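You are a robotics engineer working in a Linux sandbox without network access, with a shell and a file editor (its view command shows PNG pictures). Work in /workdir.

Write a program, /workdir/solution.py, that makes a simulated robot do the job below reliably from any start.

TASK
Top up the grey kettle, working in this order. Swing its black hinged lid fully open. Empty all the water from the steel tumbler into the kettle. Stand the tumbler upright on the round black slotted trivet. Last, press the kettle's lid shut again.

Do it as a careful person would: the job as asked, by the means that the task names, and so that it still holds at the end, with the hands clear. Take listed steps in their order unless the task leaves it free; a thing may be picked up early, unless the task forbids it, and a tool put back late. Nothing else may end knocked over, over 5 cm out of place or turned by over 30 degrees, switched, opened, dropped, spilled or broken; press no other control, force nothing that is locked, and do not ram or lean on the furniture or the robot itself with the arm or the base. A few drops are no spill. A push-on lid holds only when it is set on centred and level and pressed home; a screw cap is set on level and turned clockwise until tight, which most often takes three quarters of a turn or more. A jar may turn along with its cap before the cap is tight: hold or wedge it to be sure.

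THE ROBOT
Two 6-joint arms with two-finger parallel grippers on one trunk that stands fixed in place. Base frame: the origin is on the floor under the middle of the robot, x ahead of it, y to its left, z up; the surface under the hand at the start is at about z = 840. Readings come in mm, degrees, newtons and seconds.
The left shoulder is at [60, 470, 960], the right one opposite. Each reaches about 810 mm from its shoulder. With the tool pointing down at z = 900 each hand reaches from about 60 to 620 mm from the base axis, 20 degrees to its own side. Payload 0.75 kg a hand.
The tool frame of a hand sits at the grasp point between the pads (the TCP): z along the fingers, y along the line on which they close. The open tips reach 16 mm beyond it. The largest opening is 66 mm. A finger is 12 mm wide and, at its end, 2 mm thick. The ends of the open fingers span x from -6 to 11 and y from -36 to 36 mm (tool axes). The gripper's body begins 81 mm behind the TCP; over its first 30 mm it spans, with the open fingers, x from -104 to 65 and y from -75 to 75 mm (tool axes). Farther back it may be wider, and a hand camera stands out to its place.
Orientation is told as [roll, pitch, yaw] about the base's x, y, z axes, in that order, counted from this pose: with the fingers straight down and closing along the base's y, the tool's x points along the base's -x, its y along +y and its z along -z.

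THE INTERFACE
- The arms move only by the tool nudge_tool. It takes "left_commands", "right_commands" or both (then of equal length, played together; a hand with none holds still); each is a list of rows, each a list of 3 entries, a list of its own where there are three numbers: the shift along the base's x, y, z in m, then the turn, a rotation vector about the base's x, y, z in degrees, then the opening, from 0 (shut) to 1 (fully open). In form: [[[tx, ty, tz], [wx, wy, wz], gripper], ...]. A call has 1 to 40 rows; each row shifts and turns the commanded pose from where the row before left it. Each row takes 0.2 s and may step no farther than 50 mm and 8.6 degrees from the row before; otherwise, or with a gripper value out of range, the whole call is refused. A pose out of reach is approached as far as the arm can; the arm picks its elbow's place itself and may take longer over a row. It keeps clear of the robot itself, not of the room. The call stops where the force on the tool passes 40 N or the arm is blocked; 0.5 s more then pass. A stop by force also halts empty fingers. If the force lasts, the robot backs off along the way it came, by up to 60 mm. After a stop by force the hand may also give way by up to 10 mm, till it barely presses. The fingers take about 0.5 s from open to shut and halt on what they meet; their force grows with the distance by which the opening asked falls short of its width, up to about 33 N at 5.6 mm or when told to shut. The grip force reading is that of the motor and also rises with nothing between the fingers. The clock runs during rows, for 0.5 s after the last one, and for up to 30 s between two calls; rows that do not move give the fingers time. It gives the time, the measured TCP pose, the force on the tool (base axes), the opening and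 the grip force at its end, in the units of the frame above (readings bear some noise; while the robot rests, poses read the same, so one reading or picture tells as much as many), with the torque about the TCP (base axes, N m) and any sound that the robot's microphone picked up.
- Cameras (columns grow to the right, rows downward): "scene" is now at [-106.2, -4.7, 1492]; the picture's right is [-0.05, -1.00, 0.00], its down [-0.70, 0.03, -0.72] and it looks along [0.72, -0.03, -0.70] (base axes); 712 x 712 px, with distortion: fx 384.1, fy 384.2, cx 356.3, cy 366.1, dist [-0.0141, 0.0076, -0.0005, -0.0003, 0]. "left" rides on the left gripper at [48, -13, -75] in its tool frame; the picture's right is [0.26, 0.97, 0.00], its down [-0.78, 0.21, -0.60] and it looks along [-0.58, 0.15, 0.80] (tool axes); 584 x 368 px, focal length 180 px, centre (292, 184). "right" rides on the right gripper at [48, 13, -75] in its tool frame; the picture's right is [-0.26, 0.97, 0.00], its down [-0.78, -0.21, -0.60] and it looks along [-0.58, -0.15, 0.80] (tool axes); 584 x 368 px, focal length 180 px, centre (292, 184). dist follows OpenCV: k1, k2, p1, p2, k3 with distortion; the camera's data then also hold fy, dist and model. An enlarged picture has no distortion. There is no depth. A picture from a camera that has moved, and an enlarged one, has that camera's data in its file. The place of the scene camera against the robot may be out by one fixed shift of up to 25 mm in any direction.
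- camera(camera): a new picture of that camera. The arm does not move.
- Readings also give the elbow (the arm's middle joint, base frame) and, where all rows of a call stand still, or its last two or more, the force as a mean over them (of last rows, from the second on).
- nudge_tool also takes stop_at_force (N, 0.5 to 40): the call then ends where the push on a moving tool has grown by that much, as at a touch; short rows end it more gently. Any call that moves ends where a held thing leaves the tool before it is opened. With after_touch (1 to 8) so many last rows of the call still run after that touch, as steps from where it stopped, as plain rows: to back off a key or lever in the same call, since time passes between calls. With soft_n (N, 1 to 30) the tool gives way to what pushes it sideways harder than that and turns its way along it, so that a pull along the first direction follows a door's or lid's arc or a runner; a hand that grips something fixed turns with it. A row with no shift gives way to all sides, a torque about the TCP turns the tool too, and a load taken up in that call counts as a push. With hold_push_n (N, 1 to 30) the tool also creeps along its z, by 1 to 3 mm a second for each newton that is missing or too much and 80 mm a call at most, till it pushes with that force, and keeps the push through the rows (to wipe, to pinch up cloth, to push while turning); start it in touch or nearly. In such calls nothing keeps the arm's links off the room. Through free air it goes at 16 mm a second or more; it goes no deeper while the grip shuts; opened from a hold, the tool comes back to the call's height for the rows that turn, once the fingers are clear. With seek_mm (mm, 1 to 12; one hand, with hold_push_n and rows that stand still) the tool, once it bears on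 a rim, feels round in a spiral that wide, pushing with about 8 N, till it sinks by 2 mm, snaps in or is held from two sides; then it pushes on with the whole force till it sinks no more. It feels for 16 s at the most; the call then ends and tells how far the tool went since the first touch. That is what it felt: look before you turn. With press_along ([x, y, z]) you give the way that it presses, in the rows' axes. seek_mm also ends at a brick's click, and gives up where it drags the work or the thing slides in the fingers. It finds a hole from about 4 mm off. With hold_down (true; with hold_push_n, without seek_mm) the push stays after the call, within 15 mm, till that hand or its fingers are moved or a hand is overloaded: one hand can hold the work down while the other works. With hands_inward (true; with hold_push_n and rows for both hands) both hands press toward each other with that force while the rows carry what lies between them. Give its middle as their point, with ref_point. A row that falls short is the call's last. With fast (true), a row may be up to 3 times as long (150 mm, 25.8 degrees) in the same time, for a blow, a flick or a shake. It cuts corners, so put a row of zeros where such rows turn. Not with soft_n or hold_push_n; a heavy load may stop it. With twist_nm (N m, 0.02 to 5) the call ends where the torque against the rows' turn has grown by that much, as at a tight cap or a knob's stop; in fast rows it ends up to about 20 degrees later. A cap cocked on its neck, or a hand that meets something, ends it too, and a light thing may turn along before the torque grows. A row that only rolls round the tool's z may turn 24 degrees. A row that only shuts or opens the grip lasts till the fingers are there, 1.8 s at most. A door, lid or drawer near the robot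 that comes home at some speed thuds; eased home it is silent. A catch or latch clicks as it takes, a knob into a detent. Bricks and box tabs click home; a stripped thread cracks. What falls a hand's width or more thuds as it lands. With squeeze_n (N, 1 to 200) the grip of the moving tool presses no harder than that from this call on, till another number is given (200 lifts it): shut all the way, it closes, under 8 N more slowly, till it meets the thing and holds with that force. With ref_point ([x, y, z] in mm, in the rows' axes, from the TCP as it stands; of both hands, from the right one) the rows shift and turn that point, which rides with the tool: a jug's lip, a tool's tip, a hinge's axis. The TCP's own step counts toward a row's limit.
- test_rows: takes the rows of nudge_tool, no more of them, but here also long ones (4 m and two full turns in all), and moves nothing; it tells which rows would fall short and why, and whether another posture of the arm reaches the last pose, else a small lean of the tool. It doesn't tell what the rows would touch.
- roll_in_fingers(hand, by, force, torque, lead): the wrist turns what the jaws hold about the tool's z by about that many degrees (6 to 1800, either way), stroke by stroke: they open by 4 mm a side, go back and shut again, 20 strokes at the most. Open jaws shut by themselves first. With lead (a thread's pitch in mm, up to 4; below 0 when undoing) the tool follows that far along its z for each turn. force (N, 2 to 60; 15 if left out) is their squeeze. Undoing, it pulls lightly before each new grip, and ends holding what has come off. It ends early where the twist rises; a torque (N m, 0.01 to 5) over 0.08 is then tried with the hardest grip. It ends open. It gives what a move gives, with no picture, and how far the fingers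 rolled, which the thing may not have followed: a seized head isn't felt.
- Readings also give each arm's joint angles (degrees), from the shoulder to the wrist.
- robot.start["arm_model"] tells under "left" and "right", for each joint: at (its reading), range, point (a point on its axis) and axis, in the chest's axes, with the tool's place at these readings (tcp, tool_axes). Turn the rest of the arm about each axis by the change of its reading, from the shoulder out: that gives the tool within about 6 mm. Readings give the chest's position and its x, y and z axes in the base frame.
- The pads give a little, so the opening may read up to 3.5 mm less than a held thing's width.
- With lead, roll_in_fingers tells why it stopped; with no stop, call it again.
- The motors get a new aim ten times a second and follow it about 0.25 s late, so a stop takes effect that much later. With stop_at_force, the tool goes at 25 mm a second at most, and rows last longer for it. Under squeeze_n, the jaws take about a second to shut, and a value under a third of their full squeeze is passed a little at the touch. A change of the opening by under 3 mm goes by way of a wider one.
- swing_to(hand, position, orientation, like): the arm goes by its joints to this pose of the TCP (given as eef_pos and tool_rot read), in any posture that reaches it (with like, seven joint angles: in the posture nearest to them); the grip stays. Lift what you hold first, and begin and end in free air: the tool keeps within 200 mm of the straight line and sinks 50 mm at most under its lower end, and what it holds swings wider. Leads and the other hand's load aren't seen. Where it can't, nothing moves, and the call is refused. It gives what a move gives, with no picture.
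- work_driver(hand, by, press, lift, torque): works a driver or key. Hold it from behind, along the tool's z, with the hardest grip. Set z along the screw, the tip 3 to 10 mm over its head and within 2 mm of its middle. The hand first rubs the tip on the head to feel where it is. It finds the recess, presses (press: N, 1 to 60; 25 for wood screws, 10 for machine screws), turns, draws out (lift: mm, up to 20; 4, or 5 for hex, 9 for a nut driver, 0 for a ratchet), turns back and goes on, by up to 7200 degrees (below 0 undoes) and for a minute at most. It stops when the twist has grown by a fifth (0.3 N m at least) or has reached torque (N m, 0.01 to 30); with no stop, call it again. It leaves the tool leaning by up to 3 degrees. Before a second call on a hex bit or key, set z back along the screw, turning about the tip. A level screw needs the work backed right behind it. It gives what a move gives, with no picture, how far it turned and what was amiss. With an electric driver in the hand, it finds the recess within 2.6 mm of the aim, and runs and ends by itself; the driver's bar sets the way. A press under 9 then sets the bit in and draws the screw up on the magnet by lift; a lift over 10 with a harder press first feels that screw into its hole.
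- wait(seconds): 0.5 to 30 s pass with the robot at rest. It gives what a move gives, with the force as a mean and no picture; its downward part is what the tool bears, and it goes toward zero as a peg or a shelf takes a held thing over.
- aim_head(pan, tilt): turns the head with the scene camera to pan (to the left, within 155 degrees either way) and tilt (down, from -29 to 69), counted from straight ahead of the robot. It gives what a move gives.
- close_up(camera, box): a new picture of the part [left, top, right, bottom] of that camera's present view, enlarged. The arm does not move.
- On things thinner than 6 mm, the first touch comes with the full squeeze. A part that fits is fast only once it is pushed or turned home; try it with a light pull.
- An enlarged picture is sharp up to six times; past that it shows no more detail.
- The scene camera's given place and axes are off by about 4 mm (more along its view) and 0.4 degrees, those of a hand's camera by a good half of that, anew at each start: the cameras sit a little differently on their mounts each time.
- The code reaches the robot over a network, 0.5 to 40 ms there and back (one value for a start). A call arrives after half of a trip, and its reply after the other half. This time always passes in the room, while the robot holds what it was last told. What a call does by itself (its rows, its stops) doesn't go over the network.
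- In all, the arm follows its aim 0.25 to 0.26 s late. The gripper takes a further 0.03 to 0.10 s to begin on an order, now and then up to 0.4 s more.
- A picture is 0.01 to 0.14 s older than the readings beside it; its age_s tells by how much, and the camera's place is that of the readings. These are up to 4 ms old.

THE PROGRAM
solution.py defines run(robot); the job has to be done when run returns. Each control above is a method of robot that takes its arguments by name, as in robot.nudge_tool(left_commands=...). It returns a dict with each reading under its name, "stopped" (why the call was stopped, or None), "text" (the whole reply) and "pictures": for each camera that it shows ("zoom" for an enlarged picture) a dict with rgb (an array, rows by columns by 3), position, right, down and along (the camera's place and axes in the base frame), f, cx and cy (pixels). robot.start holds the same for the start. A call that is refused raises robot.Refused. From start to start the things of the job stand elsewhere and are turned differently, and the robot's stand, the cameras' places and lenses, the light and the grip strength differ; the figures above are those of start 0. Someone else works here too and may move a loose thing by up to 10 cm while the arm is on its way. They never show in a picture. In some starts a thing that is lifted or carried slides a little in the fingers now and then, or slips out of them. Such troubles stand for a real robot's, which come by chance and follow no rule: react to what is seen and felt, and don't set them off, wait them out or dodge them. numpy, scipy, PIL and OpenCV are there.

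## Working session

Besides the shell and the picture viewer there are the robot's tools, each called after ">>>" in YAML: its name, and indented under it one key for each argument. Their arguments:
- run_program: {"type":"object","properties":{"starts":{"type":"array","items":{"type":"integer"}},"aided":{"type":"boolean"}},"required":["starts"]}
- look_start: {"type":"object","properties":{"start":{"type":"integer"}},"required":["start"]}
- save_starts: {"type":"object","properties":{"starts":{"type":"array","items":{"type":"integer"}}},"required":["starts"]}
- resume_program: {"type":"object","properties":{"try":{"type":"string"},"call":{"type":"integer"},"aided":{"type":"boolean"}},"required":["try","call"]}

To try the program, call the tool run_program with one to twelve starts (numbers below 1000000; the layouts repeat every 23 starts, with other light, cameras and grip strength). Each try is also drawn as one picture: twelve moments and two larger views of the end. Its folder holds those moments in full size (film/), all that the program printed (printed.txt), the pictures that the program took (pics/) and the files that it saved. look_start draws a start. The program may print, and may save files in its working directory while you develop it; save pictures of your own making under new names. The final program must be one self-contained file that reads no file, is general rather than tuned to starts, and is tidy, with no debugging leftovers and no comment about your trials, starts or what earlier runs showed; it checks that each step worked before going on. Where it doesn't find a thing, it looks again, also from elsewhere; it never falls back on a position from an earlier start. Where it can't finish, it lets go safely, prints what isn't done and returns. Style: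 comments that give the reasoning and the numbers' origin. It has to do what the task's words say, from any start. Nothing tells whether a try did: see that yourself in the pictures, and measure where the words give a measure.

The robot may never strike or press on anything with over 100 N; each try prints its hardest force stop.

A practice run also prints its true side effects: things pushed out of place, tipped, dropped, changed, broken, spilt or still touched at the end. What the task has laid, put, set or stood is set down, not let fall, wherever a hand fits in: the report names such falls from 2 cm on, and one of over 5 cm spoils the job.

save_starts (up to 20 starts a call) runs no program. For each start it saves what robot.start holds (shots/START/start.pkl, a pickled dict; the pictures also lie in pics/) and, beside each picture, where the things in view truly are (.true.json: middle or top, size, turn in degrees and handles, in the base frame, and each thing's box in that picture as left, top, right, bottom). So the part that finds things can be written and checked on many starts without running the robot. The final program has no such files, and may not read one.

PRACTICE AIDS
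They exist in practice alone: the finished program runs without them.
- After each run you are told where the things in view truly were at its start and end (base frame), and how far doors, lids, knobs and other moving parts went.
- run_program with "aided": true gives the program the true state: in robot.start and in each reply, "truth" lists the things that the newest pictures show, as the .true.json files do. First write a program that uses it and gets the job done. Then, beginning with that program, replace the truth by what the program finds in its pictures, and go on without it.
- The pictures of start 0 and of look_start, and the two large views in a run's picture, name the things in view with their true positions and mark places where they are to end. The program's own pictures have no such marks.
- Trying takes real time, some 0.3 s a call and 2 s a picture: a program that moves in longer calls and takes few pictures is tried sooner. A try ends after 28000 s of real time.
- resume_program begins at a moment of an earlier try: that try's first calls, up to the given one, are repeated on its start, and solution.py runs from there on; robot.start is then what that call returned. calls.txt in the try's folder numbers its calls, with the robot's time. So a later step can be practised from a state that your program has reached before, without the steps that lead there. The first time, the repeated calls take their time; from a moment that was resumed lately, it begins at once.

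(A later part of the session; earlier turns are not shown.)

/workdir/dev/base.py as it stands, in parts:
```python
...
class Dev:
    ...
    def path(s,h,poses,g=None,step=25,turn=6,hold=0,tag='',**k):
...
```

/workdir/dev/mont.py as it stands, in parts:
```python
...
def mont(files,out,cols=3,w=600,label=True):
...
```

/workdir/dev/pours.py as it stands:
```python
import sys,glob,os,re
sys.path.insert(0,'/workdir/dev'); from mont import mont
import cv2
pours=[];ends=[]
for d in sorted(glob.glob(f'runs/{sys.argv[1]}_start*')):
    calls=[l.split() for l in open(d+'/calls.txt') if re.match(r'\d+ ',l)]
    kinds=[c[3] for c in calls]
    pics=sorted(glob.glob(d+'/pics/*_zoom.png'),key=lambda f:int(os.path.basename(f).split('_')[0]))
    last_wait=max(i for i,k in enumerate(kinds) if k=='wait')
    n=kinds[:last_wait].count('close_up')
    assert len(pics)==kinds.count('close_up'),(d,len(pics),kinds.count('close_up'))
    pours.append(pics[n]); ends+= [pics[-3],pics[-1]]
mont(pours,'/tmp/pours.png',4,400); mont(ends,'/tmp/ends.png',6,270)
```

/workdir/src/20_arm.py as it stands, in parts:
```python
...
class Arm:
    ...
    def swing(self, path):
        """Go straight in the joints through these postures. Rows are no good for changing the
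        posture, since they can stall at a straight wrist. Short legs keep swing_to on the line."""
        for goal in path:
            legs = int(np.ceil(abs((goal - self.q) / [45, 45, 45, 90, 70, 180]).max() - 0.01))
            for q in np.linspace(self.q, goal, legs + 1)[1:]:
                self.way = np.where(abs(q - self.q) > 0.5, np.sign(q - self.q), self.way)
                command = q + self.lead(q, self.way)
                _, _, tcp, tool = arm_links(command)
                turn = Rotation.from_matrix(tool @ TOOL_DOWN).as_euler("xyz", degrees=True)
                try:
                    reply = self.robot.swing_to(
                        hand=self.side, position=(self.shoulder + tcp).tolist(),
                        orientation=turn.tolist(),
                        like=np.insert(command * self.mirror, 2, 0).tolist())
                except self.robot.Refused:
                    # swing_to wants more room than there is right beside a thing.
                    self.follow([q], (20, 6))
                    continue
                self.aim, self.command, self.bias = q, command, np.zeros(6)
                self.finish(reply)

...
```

View /tmp/m.png

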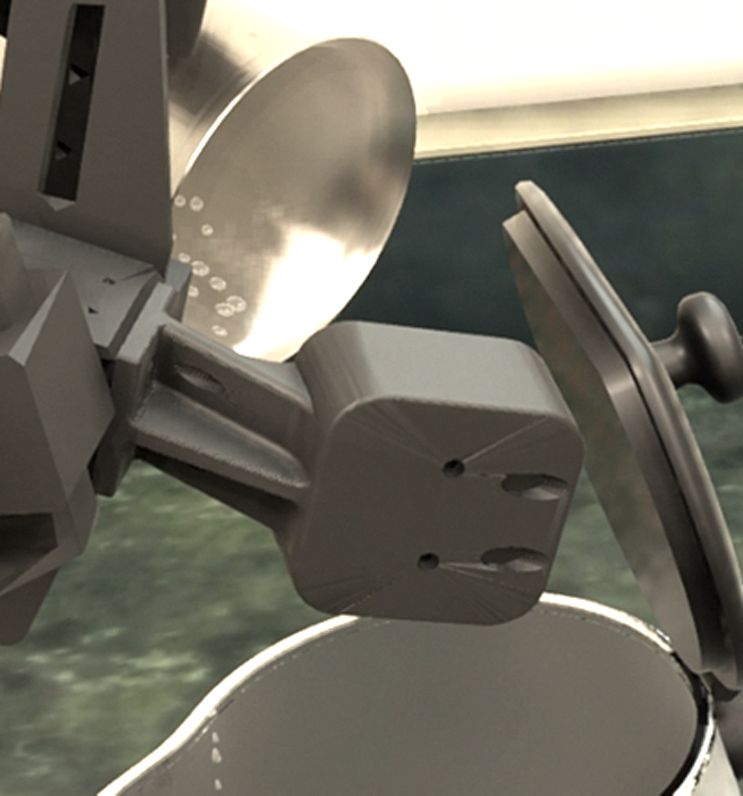

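>>> run_program:
  starts: [1162,1163,1164,1165,1166,1167,1168,1169,1170,1171,1172]

```text
start 1162: the program ran to its end; ended at 315 s after 233 calls; force stops 0; side effects: none; picture: runs/046_start1162/film.png
truly, at the start (base frame, mm): kettle lid middle [541.0, 105.0, 1039.0], turned to -0.0 degrees (shut 0.0, open 82.0); steel tumbler middle [323.0, 121.0, 888.0], turned -37.0 degrees; kettle middle [541.0, 133.0, 938.0], turned 91.0 degrees; trivet top [438.0, -115.0, 858.0], turned -104.0 degrees; water bowl middle [620.0, 500.0, 872.0], turned -90.0 degrees
truly, at the end (base frame, mm): kettle lid middle [541.0, 106.0, 1039.0], turned to -0.0 degrees (shut 0.0, open 82.0); steel tumbler middle [442.0, -117.0, 906.0], turned -73.0 degrees; kettle middle [541.0, 134.0, 938.0], turned 91.0 degrees; trivet top [438.0, -115.0, 858.0], turned -104.0 degrees; water bowl middle [620.0, 500.0, 872.0], turned -90.0 degrees
truly, parts that move: kettle lid turns from 0 (shut) to 82 (open) degrees: -0 at the start, -0 to 82 on the way, -0 at the end; top drawer slides from 0 (shut) to 465 (open) mm: 0 at the start, 0 to 0 on the way, 0 at the end; kettle switch turns from 0 (shut) to 14 (open) degrees: -0 at the start, -0 to -0 on the way, -0 at the end; second drawer slides from 0 (shut) to 465 (open) mm: 0 at the start, 0 to 0 on the way, 0 at the end
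Done.

start 1163: the program ran to its end; ended at 310 s after 236 calls; force stops 0; side effects: none; picture: runs/046_start1163/film.png
truly, at the start (base frame, mm): kettle lid middle [633.0, 183.0, 1039.0], turned to -0.0 degrees (shut 0.0, open 82.0); steel tumbler middle [436.0, 110.0, 888.0], turned 45.0 degrees; kettle middle [656.0, 199.0, 938.0], turned 37.0 degrees; trivet top [378.0, -134.0, 858.0], turned 113.0 degrees; water bowl middle [620.0, 500.0, 872.0], turned -90.0 degrees
truly, at the end (base frame, mm): kettle lid middle [632.0, 183.0, 1039.0], turned to -0.0 degrees (shut 0.0, open 82.0); steel tumbler middle [379.0, -134.0, 906.0], turned 17.0 degrees; kettle middle [656.0, 198.0, 938.0], turned 34.0 degrees; trivet top [378.0, -134.0, 858.0], turned 113.0 degrees; water bowl middle [620.0, 500.0, 872.0], turned -90.0 degrees
truly, parts that move: kettle lid turns from 0 (shut) to 82 (open) degrees: -0 at the start, -0 to 82 on the way, -0 at the end; top drawer slides from 0 (shut) to 465 (open) mm: 0 at the start, 0 to 0 on the way, 0 at the end; kettle switch turns from 0 (shut) to 14 (open) degrees: -0 at the start, -0 to -0 on the way, 0 at the end; second drawer slides from 0 (shut) to 465 (open) mm: 0 at the start, 0 to 0 on the way, 0 at the end
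Done.

start 1164: the program ran to its end; ended at 313 s after 220 calls; force stops 0; side effects: none; picture: runs/046_start1164/film.png
truly, at the start (base frame, mm): kettle lid middle [617.0, 210.0, 1039.0], turned to -0.0 degrees (shut 0.0, open 82.0); steel tumbler middle [347.0, 83.0, 888.0], turned 30.0 degrees; kettle middle [602.0, 233.0, 938.0], turned 123.0 degrees; trivet top [352.0, -138.0, 858.0], turned 99.0 degrees; water bowl middle [620.0, 500.0, 872.0], turned -90.0 degrees
truly, at the end (base frame, mm): kettle lid middle [617.0, 210.0, 1039.0], turned to -0.0 degrees (shut 0.0, open 82.0); steel tumbler middle [353.0, -138.0, 906.0], turned 19.0 degrees; kettle middle [602.0, 233.0, 938.0], turned 123.0 degrees; trivet top [352.0, -138.0, 858.0], turned 99.0 degrees; water bowl middle [620.0, 500.0, 872.0], turned -90.0 degrees
truly, parts that move: kettle lid turns from 0 (shut) to 82 (open) degrees: -0 at the start, -0 to 82 on the way, -0 at the end; kettle switch turns from 0 (shut) to 14 (open) degrees: -0 at the start, -0 to -0 on the way, 0 at the end; top drawer slides from 0 (shut) to 465 (open) mm: 0 at the start, 0 to 0 on the way, 0 at the end; second drawer slides from 0 (shut) to 465 (open) mm: 0 at the start, 0 to 0 on the way, 0 at the end
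Done.

start 1165: the program ran to its end; ended at 341 s after 244 calls; force stops 0; side effects: none; picture: runs/046_start1165/film.png
truly, at the start (base frame, mm): kettle lid middle [446.0, 59.0, 1039.0], turned to -0.0 degrees (shut 0.0, open 82.0); steel tumbler middle [362.0, -110.0, 888.0], turned -26.0 degrees; kettle middle [449.0, 87.0, 938.0], turned 85.0 degrees; trivet top [399.0, -296.0, 858.0], turned 83.0 degrees; trivet middle [399.0, -296.0, 849.0], turned 83.0 degrees; small steel bowl middle [580.0, 600.0, 858.0], turned -90.0 degrees; water bowl middle [620.0, 350.0, 872.0], turned -90.0 degrees
truly, at the end (base frame, mm): kettle lid middle [446.0, 60.0, 1039.0], turned to -0.0 degrees (shut 0.0, open 82.0); steel tumbler middle [400.0, -295.0, 906.0], turned 19.0 degrees; kettle middle [449.0, 87.0, 938.0], turned 84.0 degrees; trivet top [399.0, -296.0, 858.0], turned 83.0 degrees; trivet middle [399.0, -296.0, 849.0], turned 83.0 degrees; small steel bowl middle [580.0, 600.0, 858.0], turned -90.0 degrees; water bowl middle [620.0, 350.0, 872.0], turned -90.0 degrees
truly, parts that move: kettle lid turns from 0 (shut) to 82 (open) degrees: -0 at the start, -0 to 81.8 on the way, -0 at the end; top drawer slides from 0 (shut) to 465 (open) mm: 0 at the start, 0 to 0 on the way, 0 at the end; kettle switch turns from 0 (shut) to 14 (open) degrees: -0 at the start, -0 to -0 on the way, 0 at the end; gas cock turns from 0 (shut) to 90 (open) degrees: -0 at the start, -0 to -0 on the way, -0 at the end; right burner knob turns from 0 (shut) to 170 (open) degrees: 0 at the start, 0 to 0 on the way, 0 at the end; second drawer slides from 0 (shut) to 465 (open) mm: 0 at the start, 0 to 0 on the way, 0 at the end
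Setback: the tumbler has slid in the fingers
Done.

start 1166: the program ran to its end; ended at 312 s after 221 calls; force stops 0; side effects: none; picture: runs/046_start1166/film.png
truly, at the start (base frame, mm): kettle lid middle [395.0, 38.0, 1039.0], turned to -0.0 degrees (shut 0.0, open 82.0); steel tumbler middle [283.0, -161.0, 888.0], turned 150.0 degrees; kettle middle [390.0, 66.0, 938.0], turned 101.0 degrees; trivet top [340.0, -361.0, 858.0], turned -103.0 degrees; trivet middle [340.0, -361.0, 849.0], turned -103.0 degrees; small steel bowl middle [580.0, 550.0, 858.0], turned -90.0 degrees
truly, at the end (base frame, mm): kettle lid middle [395.0, 38.0, 1039.0], turned to -0.0 degrees (shut 0.0, open 82.0); steel tumbler middle [342.0, -361.0, 906.0], turned -161.0 degrees; kettle middle [390.0, 66.0, 938.0], turned 101.0 degrees; trivet top [340.0, -361.0, 858.0], turned -103.0 degrees; trivet middle [340.0, -361.0, 849.0], turned -103.0 degrees; small steel bowl middle [580.0, 550.0, 858.0], turned -90.0 degrees
truly, parts that move: kettle lid turns from 0 (shut) to 82 (open) degrees: -0 at the start, -0 to 81.9 on the way, -0 at the end; kettle switch turns from 0 (shut) to 14 (open) degrees: -0 at the start, -0 to -0 on the way, 0 at the end; top drawer slides from 0 (shut) to 465 (open) mm: 0 at the start, 0 to 0 on the way, 0 at the end; right burner knob turns from 0 (shut) to 170 (open) degrees: 0 at the start, 0 to 0 on the way, 0 at the end; gas cock turns from 0 (shut) to 90 (open) degrees: -0 at the start, -0 to -0 on the way, -0 at the end
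Done.

start 1167: the program ran to its end; ended at 310 s after 233 calls; force stops 0; side effects: none; picture: runs/046_start1167/film.png
truly, at the start (base frame, mm): kettle lid middle [357.0, 87.0, 1039.0], turned to -0.0 degrees (shut 0.0, open 82.0); steel tumbler middle [282.0, -185.0, 888.0], turned -103.0 degrees; kettle middle [380.0, 102.0, 938.0], turned 34.0 degrees; trivet top [460.0, -180.0, 858.0], turned -90.0 degrees; water bowl middle [620.0, 400.0, 872.0], turned -90.0 degrees; trivet middle [460.0, -180.0, 849.0], turned -90.0 degrees
truly, at the end (base frame, mm): kettle lid middle [356.0, 88.0, 1039.0], turned to -0.0 degrees (shut 0.0, open 82.0); steel tumbler middle [461.0, -179.0, 906.0], turned -82.0 degrees; kettle middle [380.0, 103.0, 938.0], turned 33.0 degrees; trivet top [460.0, -180.0, 858.0], turned -90.0 degrees; water bowl middle [620.0, 400.0, 872.0], turned -90.0 degrees; small steel bowl middle [580.0, 650.0, 858.0], turned -90.0 degrees
truly, parts that move: kettle lid turns from 0 (shut) to 82 (open) degrees: -0 at the start, -0 to 82 on the way, -0 at the end; kettle switch turns from 0 (shut) to 14 (open) degrees: -0 at the start, -0 to -0 on the way, 0 at the end; top drawer slides from 0 (shut) to 465 (open) mm: 0 at the start, 0 to 0 on the way, 0 at the end; right burner knob turns from 0 (shut) to 170 (open) degrees: 0 at the start, 0 to 0 on the way, 0 at the end; gas cock turns from 0 (shut) to 90 (open) degrees: -0 at the start, -0 to -0 on the way, -0 at the end; left steelware cupboard door turns from 0 (shut) to 108 (open) degrees: 0 at the start, 0 to 0 on the way, 0 at the end
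Done.

start 1168: the program ran to its end; ended at 369 s after 273 calls; force stops 0; side effects: none; picture: runs/046_start1168/film.png
truly, at the start (base frame, mm): kettle lid middle [574.0, 35.0, 1039.0], turned to -0.0 degrees (shut 0.0, open 82.0); steel tumbler middle [287.0, -67.0, 888.0], turned -156.0 degrees; kettle middle [546.0, 38.0, 938.0], turned 174.0 degrees; trivet top [460.0, -180.0, 858.0], turned -90.0 degrees; water bowl middle [620.0, 400.0, 872.0], turned -90.0 degrees; trivet middle [460.0, -180.0, 849.0], turned -90.0 degrees; small steel bowl middle [580.0, 650.0, 858.0], turned -90.0 degrees
truly, at the end (base frame, mm): kettle lid middle [573.0, 35.0, 1039.0], turned to -0.0 degrees (shut 0.0, open 82.0); steel tumbler middle [459.0, -179.0, 906.0], turned -169.0 degrees; kettle middle [545.0, 39.0, 938.0], turned 174.0 degrees; trivet top [460.0, -180.0, 858.0], turned -90.0 degrees; water bowl middle [620.0, 400.0, 872.0], turned -90.0 degrees; small steel bowl middle [580.0, 650.0, 858.0], turned -90.0 degrees; trivet middle [460.0, -180.0, 849.0], turned -90.0 degrees
truly, parts that move: kettle lid turns from 0 (shut) to 82 (open) degrees: -0 at the start, -0 to 82 on the way, -0 at the end; kettle switch turns from 0 (shut) to 14 (open) degrees: -0 at the start, -0 to -0 on the way, 0 at the end; top drawer slides from 0 (shut) to 465 (open) mm: 0 at the start, 0 to 0 on the way, 0 at the end; gas cock turns from 0 (shut) to 90 (open) degrees: -0 at the start, -0 to -0 on the way, -0 at the end; right burner knob turns from 0 (shut) to 170 (open) degrees: 0 at the start, 0 to 0 on the way, 0 at the end; second drawer slides from 0 (shut) to 465 (open) mm: 0 at the start, 0 to 0 on the way, 0 at the end
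Setback: the tumbler is not where it was
Done.

start 1169: the program ran to its end; ended at 316 s after 232 calls; force stops 0; side effects: none; picture: runs/046_start1169/film.png
truly, at the start (base frame, mm): kettle lid middle [436.0, 74.0, 1039.0], turned to -0.0 degrees (shut 0.0, open 82.0); steel tumbler middle [265.0, -168.0, 888.0], turned -104.0 degrees; kettle middle [449.0, 49.0, 938.0], turned -62.0 degrees; trivet top [365.0, -329.0, 858.0], turned 84.0 degrees; trivet middle [365.0, -329.0, 849.0], turned 84.0 degrees; small steel bowl middle [580.0, 550.0, 858.0], turned -90.0 degrees
truly, at the end (base frame, mm): kettle lid middle [436.0, 77.0, 1039.0], turned to -0.0 degrees (shut 0.0, open 82.0); steel tumbler middle [367.0, -329.0, 906.0], turned -52.0 degrees; kettle middle [448.0, 51.0, 938.0], turned -63.0 degrees; trivet top [365.0, -329.0, 858.0], turned 84.0 degrees; trivet middle [365.0, -329.0, 849.0], turned 84.0 degrees; small steel bowl middle [580.0, 550.0, 858.0], turned -90.0 degrees
truly, parts that move: kettle lid turns from 0 (shut) to 82 (open) degrees: -0 at the start, -0 to 82 on the way, -0 at the end; kettle switch turns from 0 (shut) to 14 (open) degrees: -0 at the start, -0 to -0 on the way, 0 at the end; top drawer slides from 0 (shut) to 465 (open) mm: 0 at the start, 0 to 0 on the way, 0 at the end; gas cock turns from 0 (shut) to 90 (open) degrees: -0 at the start, -0 to -0 on the way, -0 at the end; right burner knob turns from 0 (shut) to 170 (open) degrees: 0 at the start, 0 to 0 on the way, 0 at the end
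Done.

start 1170: the program ran to its end; ended at 304 s after 224 calls; force stops 0; side effects: none; picture: runs/046_start1170/film.png
truly, at the start (base frame, mm): kettle lid middle [446.0, 91.0, 1039.0], turned to -0.0 degrees (shut 0.0, open 82.0); steel tumbler middle [287.0, -81.0, 888.0], turned -180.0 degrees; kettle middle [470.0, 106.0, 938.0], turned 32.0 degrees; trivet top [420.0, -232.0, 858.0], turned 2.0 degrees; trivet middle [420.0, -232.0, 849.0], turned 2.0 degrees; water bowl middle [620.0, 400.0, 872.0], turned -90.0 degrees
truly, at the end (base frame, mm): kettle lid middle [445.0, 91.0, 1039.0], turned to -0.0 degrees (shut 0.0, open 82.0); steel tumbler middle [421.0, -232.0, 906.0], turned 157.0 degrees; kettle middle [470.0, 105.0, 938.0], turned 31.0 degrees; trivet top [420.0, -232.0, 858.0], turned 2.0 degrees; trivet middle [420.0, -232.0, 849.0], turned 2.0 degrees; water bowl middle [620.0, 400.0, 872.0], turned -90.0 degrees; small steel bowl middle [580.0, 650.0, 858.0], turned -90.0 degrees
truly, parts that move: kettle lid turns from 0 (shut) to 82 (open) degrees: -0 at the start, -0 to 81.9 on the way, -0 at the end; kettle switch turns from 0 (shut) to 14 (open) degrees: -0 at the start, -0 to -0 on the way, 0 at the end; top drawer slides from 0 (shut) to 465 (open) mm: 0 at the start, 0 to 0 on the way, 0 at the end; right burner knob turns from 0 (shut) to 170 (open) degrees: 0 at the start, 0 to 0 on the way, 0 at the end; gas cock turns from 0 (shut) to 90 (open) degrees: -0 at the start, -0 to -0 on the way, -0 at the end
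Done.

start 1171: the program ran to its end; ended at 303 s after 217 calls; force stops 0; side effects: none; picture: runs/046_start1171/film.png
truly, at the start (base frame, mm): kettle lid middle [508.0, 48.0, 1039.0], turned to -0.0 degrees (shut 0.0, open 82.0); steel tumbler middle [304.0, -95.0, 888.0], turned -32.0 degrees; kettle middle [534.0, 37.0, 938.0], turned -23.0 degrees; trivet top [460.0, -280.0, 858.0], turned -90.0 degrees; trivet middle [460.0, -280.0, 849.0], turned -90.0 degrees; small steel bowl middle [580.0, 550.0, 858.0], turned -90.0 degrees
truly, at the end (base frame, mm): kettle lid middle [508.0, 49.0, 1039.0], turned to -0.0 degrees (shut 0.0, open 82.0); steel tumbler middle [459.0, -278.0, 906.0], turned -63.0 degrees; kettle middle [534.0, 38.0, 938.0], turned -22.0 degrees; trivet top [460.0, -280.0, 858.0], turned -90.0 degrees; trivet middle [460.0, -280.0, 849.0], turned -90.0 degrees; small steel bowl middle [580.0, 550.0, 858.0], turned -90.0 degrees
truly, parts that move: kettle lid turns from 0 (shut) to 82 (open) degrees: -0 at the start, -0 to 82 on the way, -0 at the end; kettle switch turns from 0 (shut) to 14 (open) degrees: -0 at the start, -0 to -0 on the way, 0 at the end; top drawer slides from 0 (shut) to 465 (open) mm: 0 at the start, 0 to 0 on the way, 0 at the end; gas cock turns from 0 (shut) to 90 (open) degrees: -0 at the start, -0 to -0 on the way, -0 at the end; right burner knob turns from 0 (shut) to 170 (open) degrees: 0 at the start, 0 to 0 on the way, 0 at the end; second drawer slides from 0 (shut) to 465 (open) mm: 0 at the start, 0 to 0 on the way, 0 at the end
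Done.

start 1172: the program ran to its end; ended at 328 s after 236 calls; force stops 0; side effects: none; picture: runs/046_start1172/film.png
truly, at the start (base frame, mm): kettle lid middle [533.0, 91.0, 1039.0], turned to -0.0 degrees (shut 0.0, open 82.0); steel tumbler middle [334.0, 7.0, 888.0], turned -91.0 degrees; kettle middle [559.0, 100.0, 938.0], turned 20.0 degrees; trivet top [496.0, -202.0, 858.0], turned 34.0 degrees
truly, at the end (base frame, mm): kettle lid middle [531.0, 91.0, 1039.0], turned to -0.0 degrees (shut 0.0, open 82.0); steel tumbler middle [497.0, -202.0, 906.0], turned -127.0 degrees; kettle middle [558.0, 99.0, 938.0], turned 19.0 degrees; trivet top [496.0, -202.0, 858.0], turned 34.0 degrees
truly, parts that move: kettle lid turns from 0 (shut) to 82 (open) degrees: -0 at the start, -0 to 82 on the way, -0 at the end; kettle switch turns from 0 (shut) to 14 (open) degrees: -0 at the start, -0 to -0 on the way, 0 at the end; top drawer slides from 0 (shut) to 465 (open) mm: 0 at the start, 0 to 0 on the way, 0 at the end; right burner knob turns from 0 (shut) to 170 (open) degrees: 0 at the start, 0 to 0 on the way, 0 at the end; second drawer slides from 0 (shut) to 465 (open) mm: 0 at the start, 0 to 0 on the way, 0 at the end
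Setback: the left arm did not get there (stopped in row 6 (left hand): the held thing left the tool; the commanded pose is now the measured one)
Done.
```

```bash
cd /workdir; python3 dev/pours.py 046 && for s in 1165 1168 1172; do echo "== $s"; awk '$1>=108{k=$4; if(k==p){n++}else{if(p)printf "%s:%s×%d@%ds ",f,p,n,t; p=k;n=1;f=$1;t=$2}} END{print ""}' runs/046_start$s/calls.txt | sed 's/nudge_tool/N/g;s/close_up/Z/g;s/swing_to/S/g;s/camera/C/g' | cut -c1-1100; ls runs/046_start$s/pics/*.png | xargs -n1 basename | sort -n | awk -F_ '$1>118{printf "%s%s ",$1,substr($2,1,1)}'; echo; done
```

```text
== 1165
108:wait×1@125s 109:C×1@125s 110:S×3@128s 113:Z×3@135s 116:N×1@139s 117:S×1@142s 118:Z×1@142s 119:C×1@142s 120:N×13@143s 133:S×3@170s 136:Z×3@172s 139:N×1@177s 140:S×2@179s 142:Z×1@180s 143:N×2@183s 145:Z×1@184s 146:C×1@184s 147:N×5@186s 152:Z×1@196s 153:C×1@196s 154:Z×1@197s 155:N×1@203s 156:Z×1@203s 157:C×1@203s 158:Z×1@204s 159:N×2@205s 161:Z×1@207s 162:C×1@208s 163:N×1@215s 164:Z×1@215s 165:C×1@215s 166:Z×3@216s 169:N×1@226s 170:Z×1@226s 171:C×1@226s 172:Z×1@227s 173:N×1@231s 174:Z×1@231s 175:C×1@231s 176:Z×1@231s 177:N×3@232s 180:wait×1@245s 181:Z×1@245s 182:C×1@245s 183:N×1@252s 184:S×1@253s 185:N×1@256s 186:S×1@258s 187:Z×1@258s 188:C×1@258s 189:Z×1@258s 190:N×9@260s 199:S×3@278s 202:Z×3@282s 205:N×1@286s 206:S×2@288s 208:N×1@293s 209:Z×1@293s 210:C×1@293s 211:N×8@295s 219:S×3@316s 222:Z×3@319s 225:N×1@323s 226:S×2@324s 228:Z×1@325s 229:N×8@327s 237:S×3@338s 
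123r 129r 134z 135z 136z 140z 141l 161z 162z 163z 168z 171z 172r 179z 180r 181z 184z 185r 186z 189z 190r 193z 194r 195z 196z 197z 199z 200r 201z 204z 205r 206z 212z 213r 220z 221r 222z 236z 237z 238z 245z 246l 260z 261z 262z 266z 279z 280z 281z 
== 1168
108:Z×3@132s 111:N×1@136s 112:S×2@137s 114:Z×1@139s 115:C×1@139s 116:N×8@141s 124:S×2@162s 126:Z×3@164s 129:N×1@169s 130:S×3@170s 133:Z×1@174s 134:N×2@176s 136:Z×1@178s 137:C×1@178s 138:N×5@180s 143:Z×1@189s 144:C×1@190s 145:Z×1@190s 146:N×2@195s 148:Z×1@200s 149:C×1@200s 150:Z×1@201s 151:N×1@204s 152:Z×1@204s 153:C×1@204s 154:Z×1@205s 155:N×3@206s 158:wait×1@218s 159:Z×1@218s 160:C×1@218s 161:N×1@225s 162:S×3@229s 165:Z×1@231s 166:C×1@231s 167:N×8@234s 175:S×3@250s 178:Z×3@253s 181:N×1@256s 182:S×4@258s 186:Z×9@262s 195:S×3@264s 198:Z×5@267s 203:N×1@271s 204:S×2@273s 206:Z×1@275s 207:N×4@278s 211:Z×1@281s 212:C×1@281s 213:N×5@283s 218:Z×1@293s 219:C×1@293s 220:S×1@295s 221:Z×1@295s 222:C×1@295s 223:Z×1@295s 224:N×9@297s 233:S×3@314s 236:Z×3@317s 239:N×1@321s 240:S×3@323s 243:Z×1@326s 244:C×1@326s 245:N×8@328s 253:S×2@347s 255:Z×3@350s 258:N×1@353s 259:S×3@354s 262:Z×1@356s 263:N×6@358s 269:S×2@366s 
119r 124r 129z 131z 132z 137z 138l 151z 152z 153z 159z 162z 163l 170z 171l 172z 176z 177l 178z 180z 181l 182z 188z 189l 195z 196l 210z 211z 212z 218z 219z 220z 221z 222z 223z 224z 225z 226z 231z 232z 233z 234z 235z 239z 245z 246r 252z 253r 256z 257r 258z 272z 273z 274z 279z 280l 293z 294z 295z 300z 310z 311z 312z 
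== 1172
108:Z×3@131s 111:N×1@135s 112:S×1@138s 113:Z×1@138s 114:C×1@138s 115:N×6@140s 121:S×1@154s 122:Z×3@154s 125:N×1@158s 126:S×1@160s 127:Z×1@160s 128:C×1@160s 129:N×8@162s 137:S×3@182s 140:Z×3@184s 143:N×1@189s 144:S×4@190s 148:Z×1@194s 149:N×2@197s 151:Z×1@198s 152:C×1@198s 153:N×5@200s 158:Z×1@210s 159:C×1@210s 160:Z×1@211s 161:N×1@215s 162:Z×1@215s 163:C×1@215s 164:Z×1@216s 165:N×1@219s 166:Z×1@219s 167:C×1@219s 168:Z×1@220s 169:N×3@221s 172:wait×1@233s 173:Z×1@233s 174:C×1@233s 175:N×1@241s 176:S×2@242s 178:Z×1@243s 179:C×1@243s 180:Z×1@244s 181:N×11@246s 192:S×2@266s 194:Z×3@268s 197:N×1@271s 198:S×1@273s 199:N×1@277s 200:S×1@279s 201:Z×1@279s 202:C×1@279s 203:N×10@281s 213:S×3@304s 216:Z×3@307s 219:N×1@310s 220:S×1@312s 221:Z×1@312s 222:N×9@314s 231:S×2@326s 
123r 128z 130z 131z 134z 135l 145z 146z 147z 151z 152l 166z 167z 168z 175z 178z 179r 186z 187r 188z 191z 192r 193z 195z 196r 197z 203z 204r 209z 210r 211z 226z 227z 228z 235z 236l 252z 253z 254z 257z 270z 271z 272z 
```

View /tmp/pours.png

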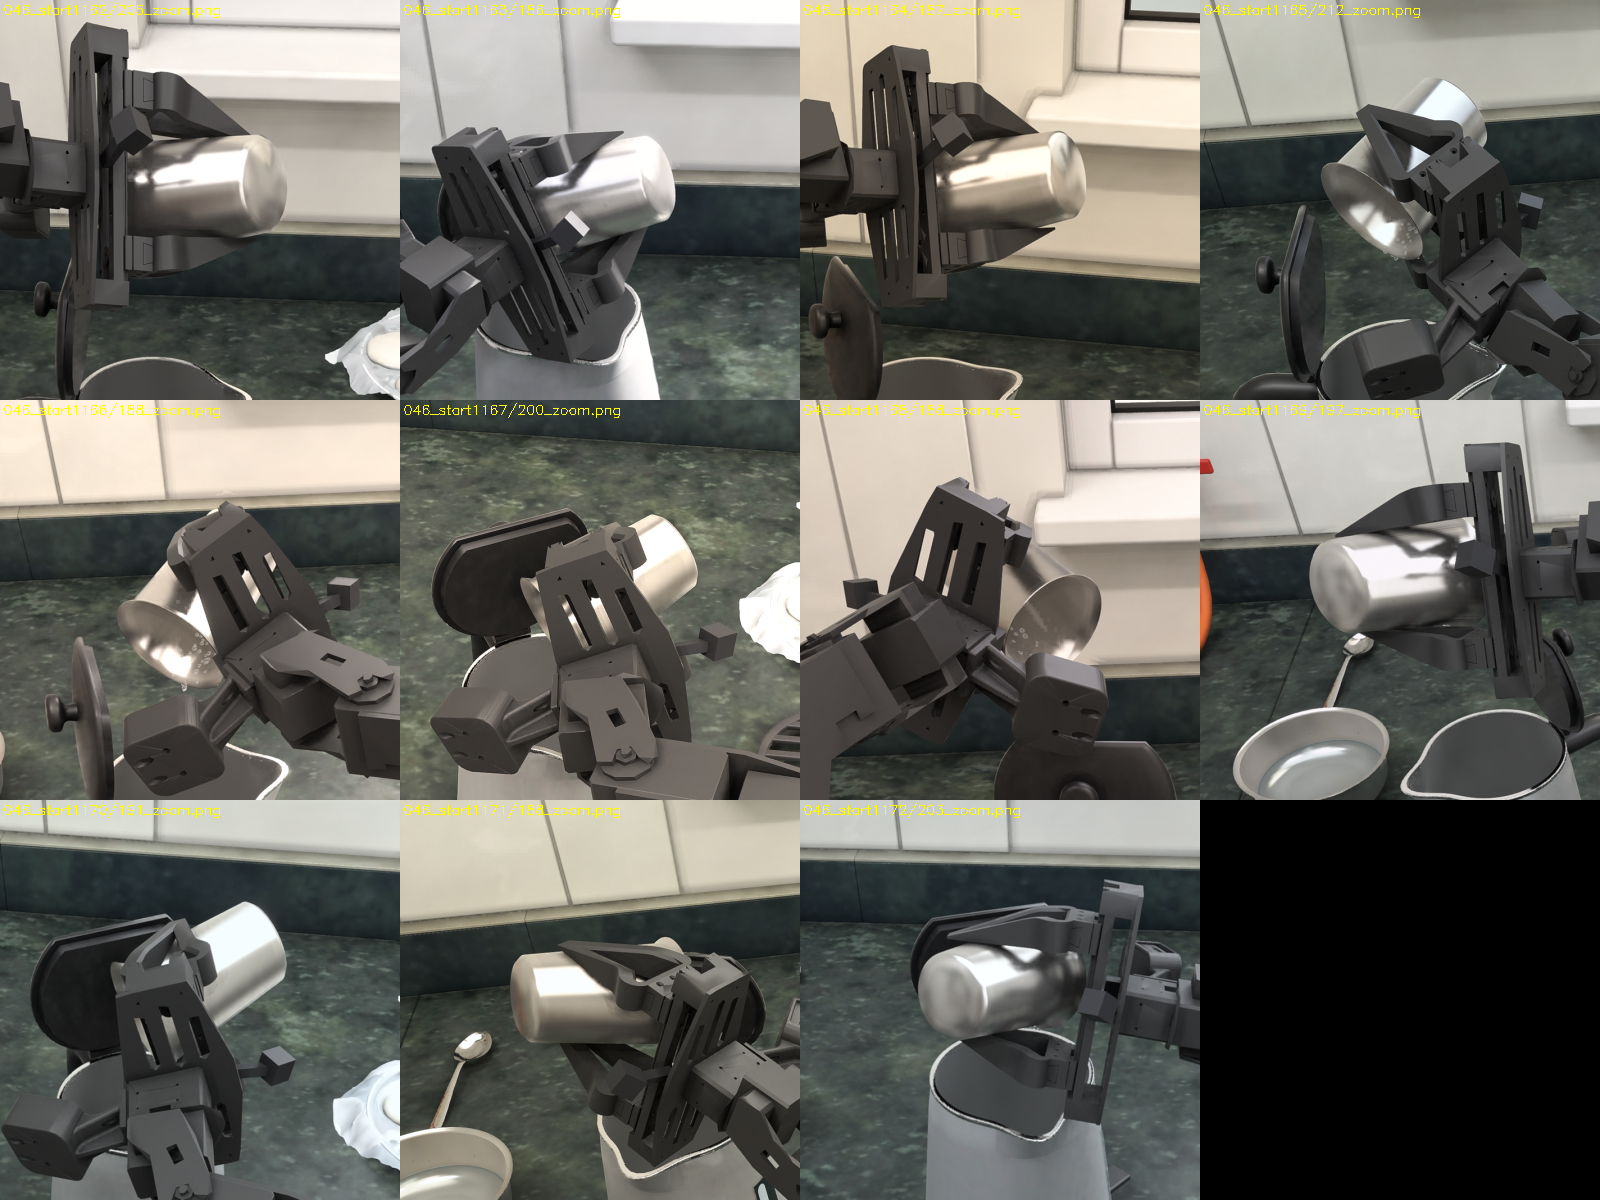

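View /tmp/ends.png

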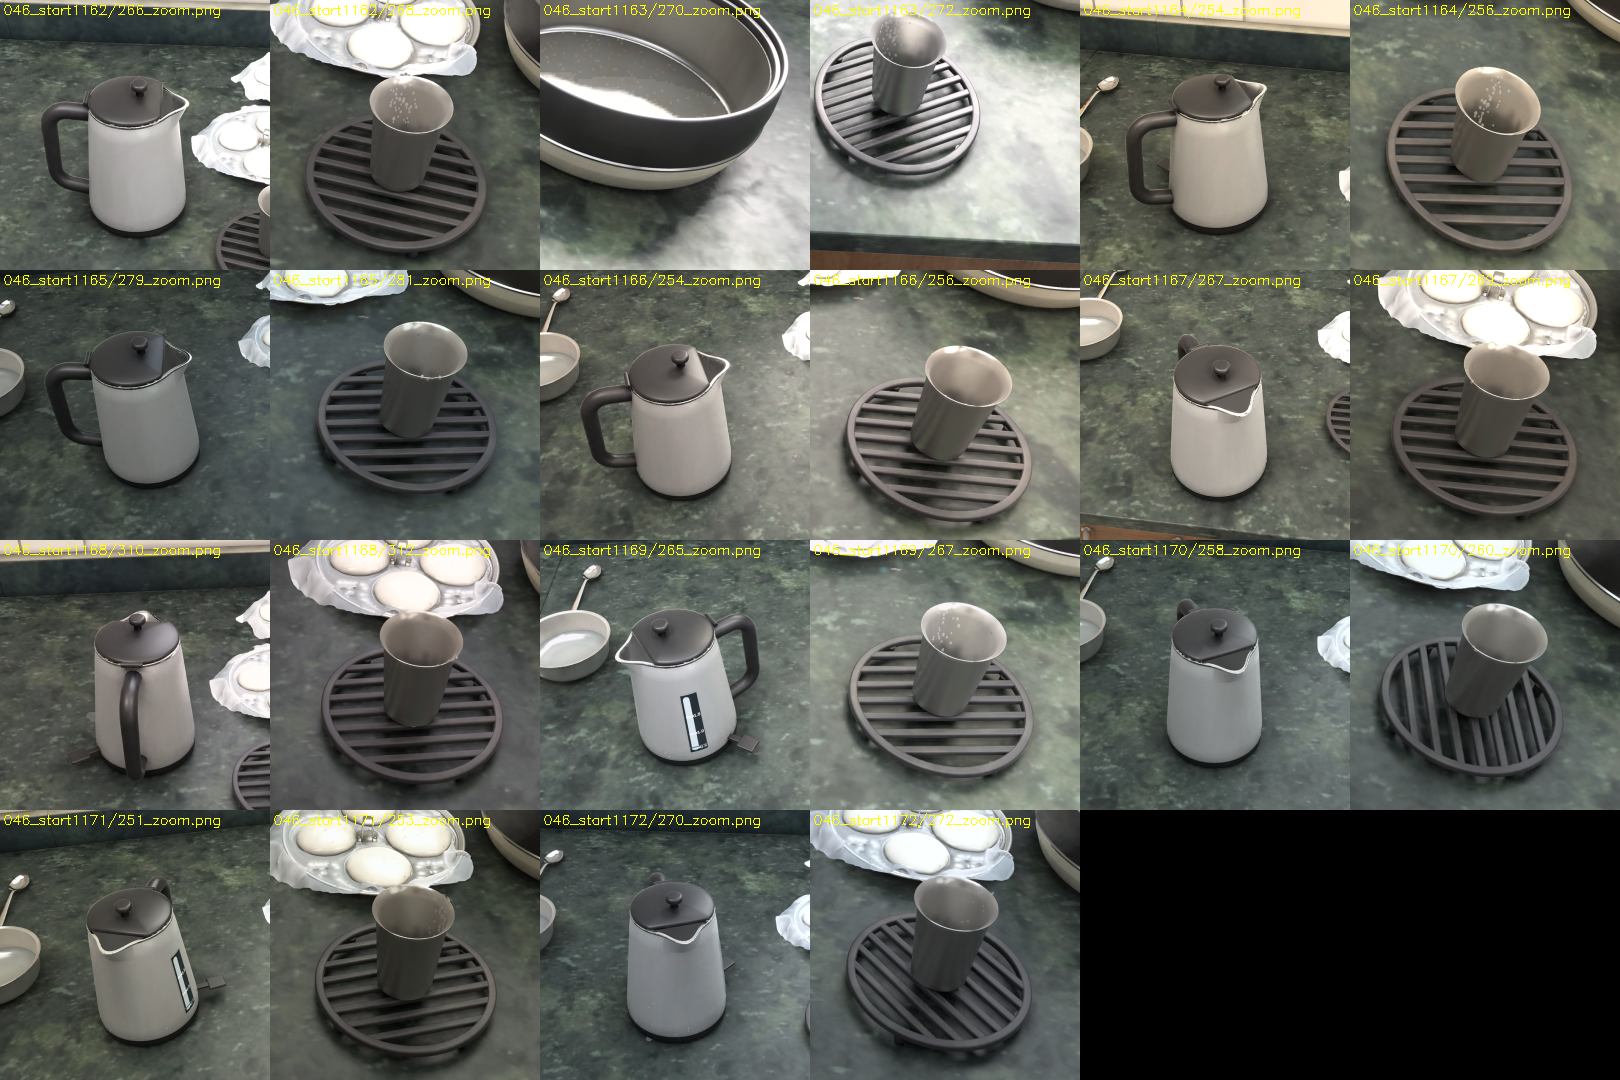

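```bash
cd /workdir && python3 - <<'EOF'
import sys; sys.path.insert(0,'dev'); from mont import mont
a='runs/046_start1165/pics/'; b='runs/046_start1168/pics/'; c='runs/046_start1172/pics/'; d='runs/046_start1163/pics/'
mont([a+'180_right.png',a+'185_right.png',a+'205_right.png',a+'221_right.png',
      b+'212_zoom.png',b+'218_zoom.png',b+'220_zoom.png',b+'235_zoom.png',
      c+'134_zoom.png',c+'145_zoom.png',c+'166_zoom.png',d+'263_zoom.png' if __import__('os').path.exists(d+'263_zoom.png') else d+'272_zoom.png'],'/tmp/m.png',4,400)
EOF
ls runs/046_start1163/pics/*.png | xargs -n1 basename | sort -n | tail -14 | tr '\n' ' '
```

```text
245_zoom.png 246_zoom.png 247_zoom.png 252_zoom.png 263_zoom.png 264_zoom.png 265_zoom.png 266_zoom.png 267_zoom.png 268_zoom.png 269_zoom.png 270_zoom.png 271_zoom.png 272_zoom.png 
```

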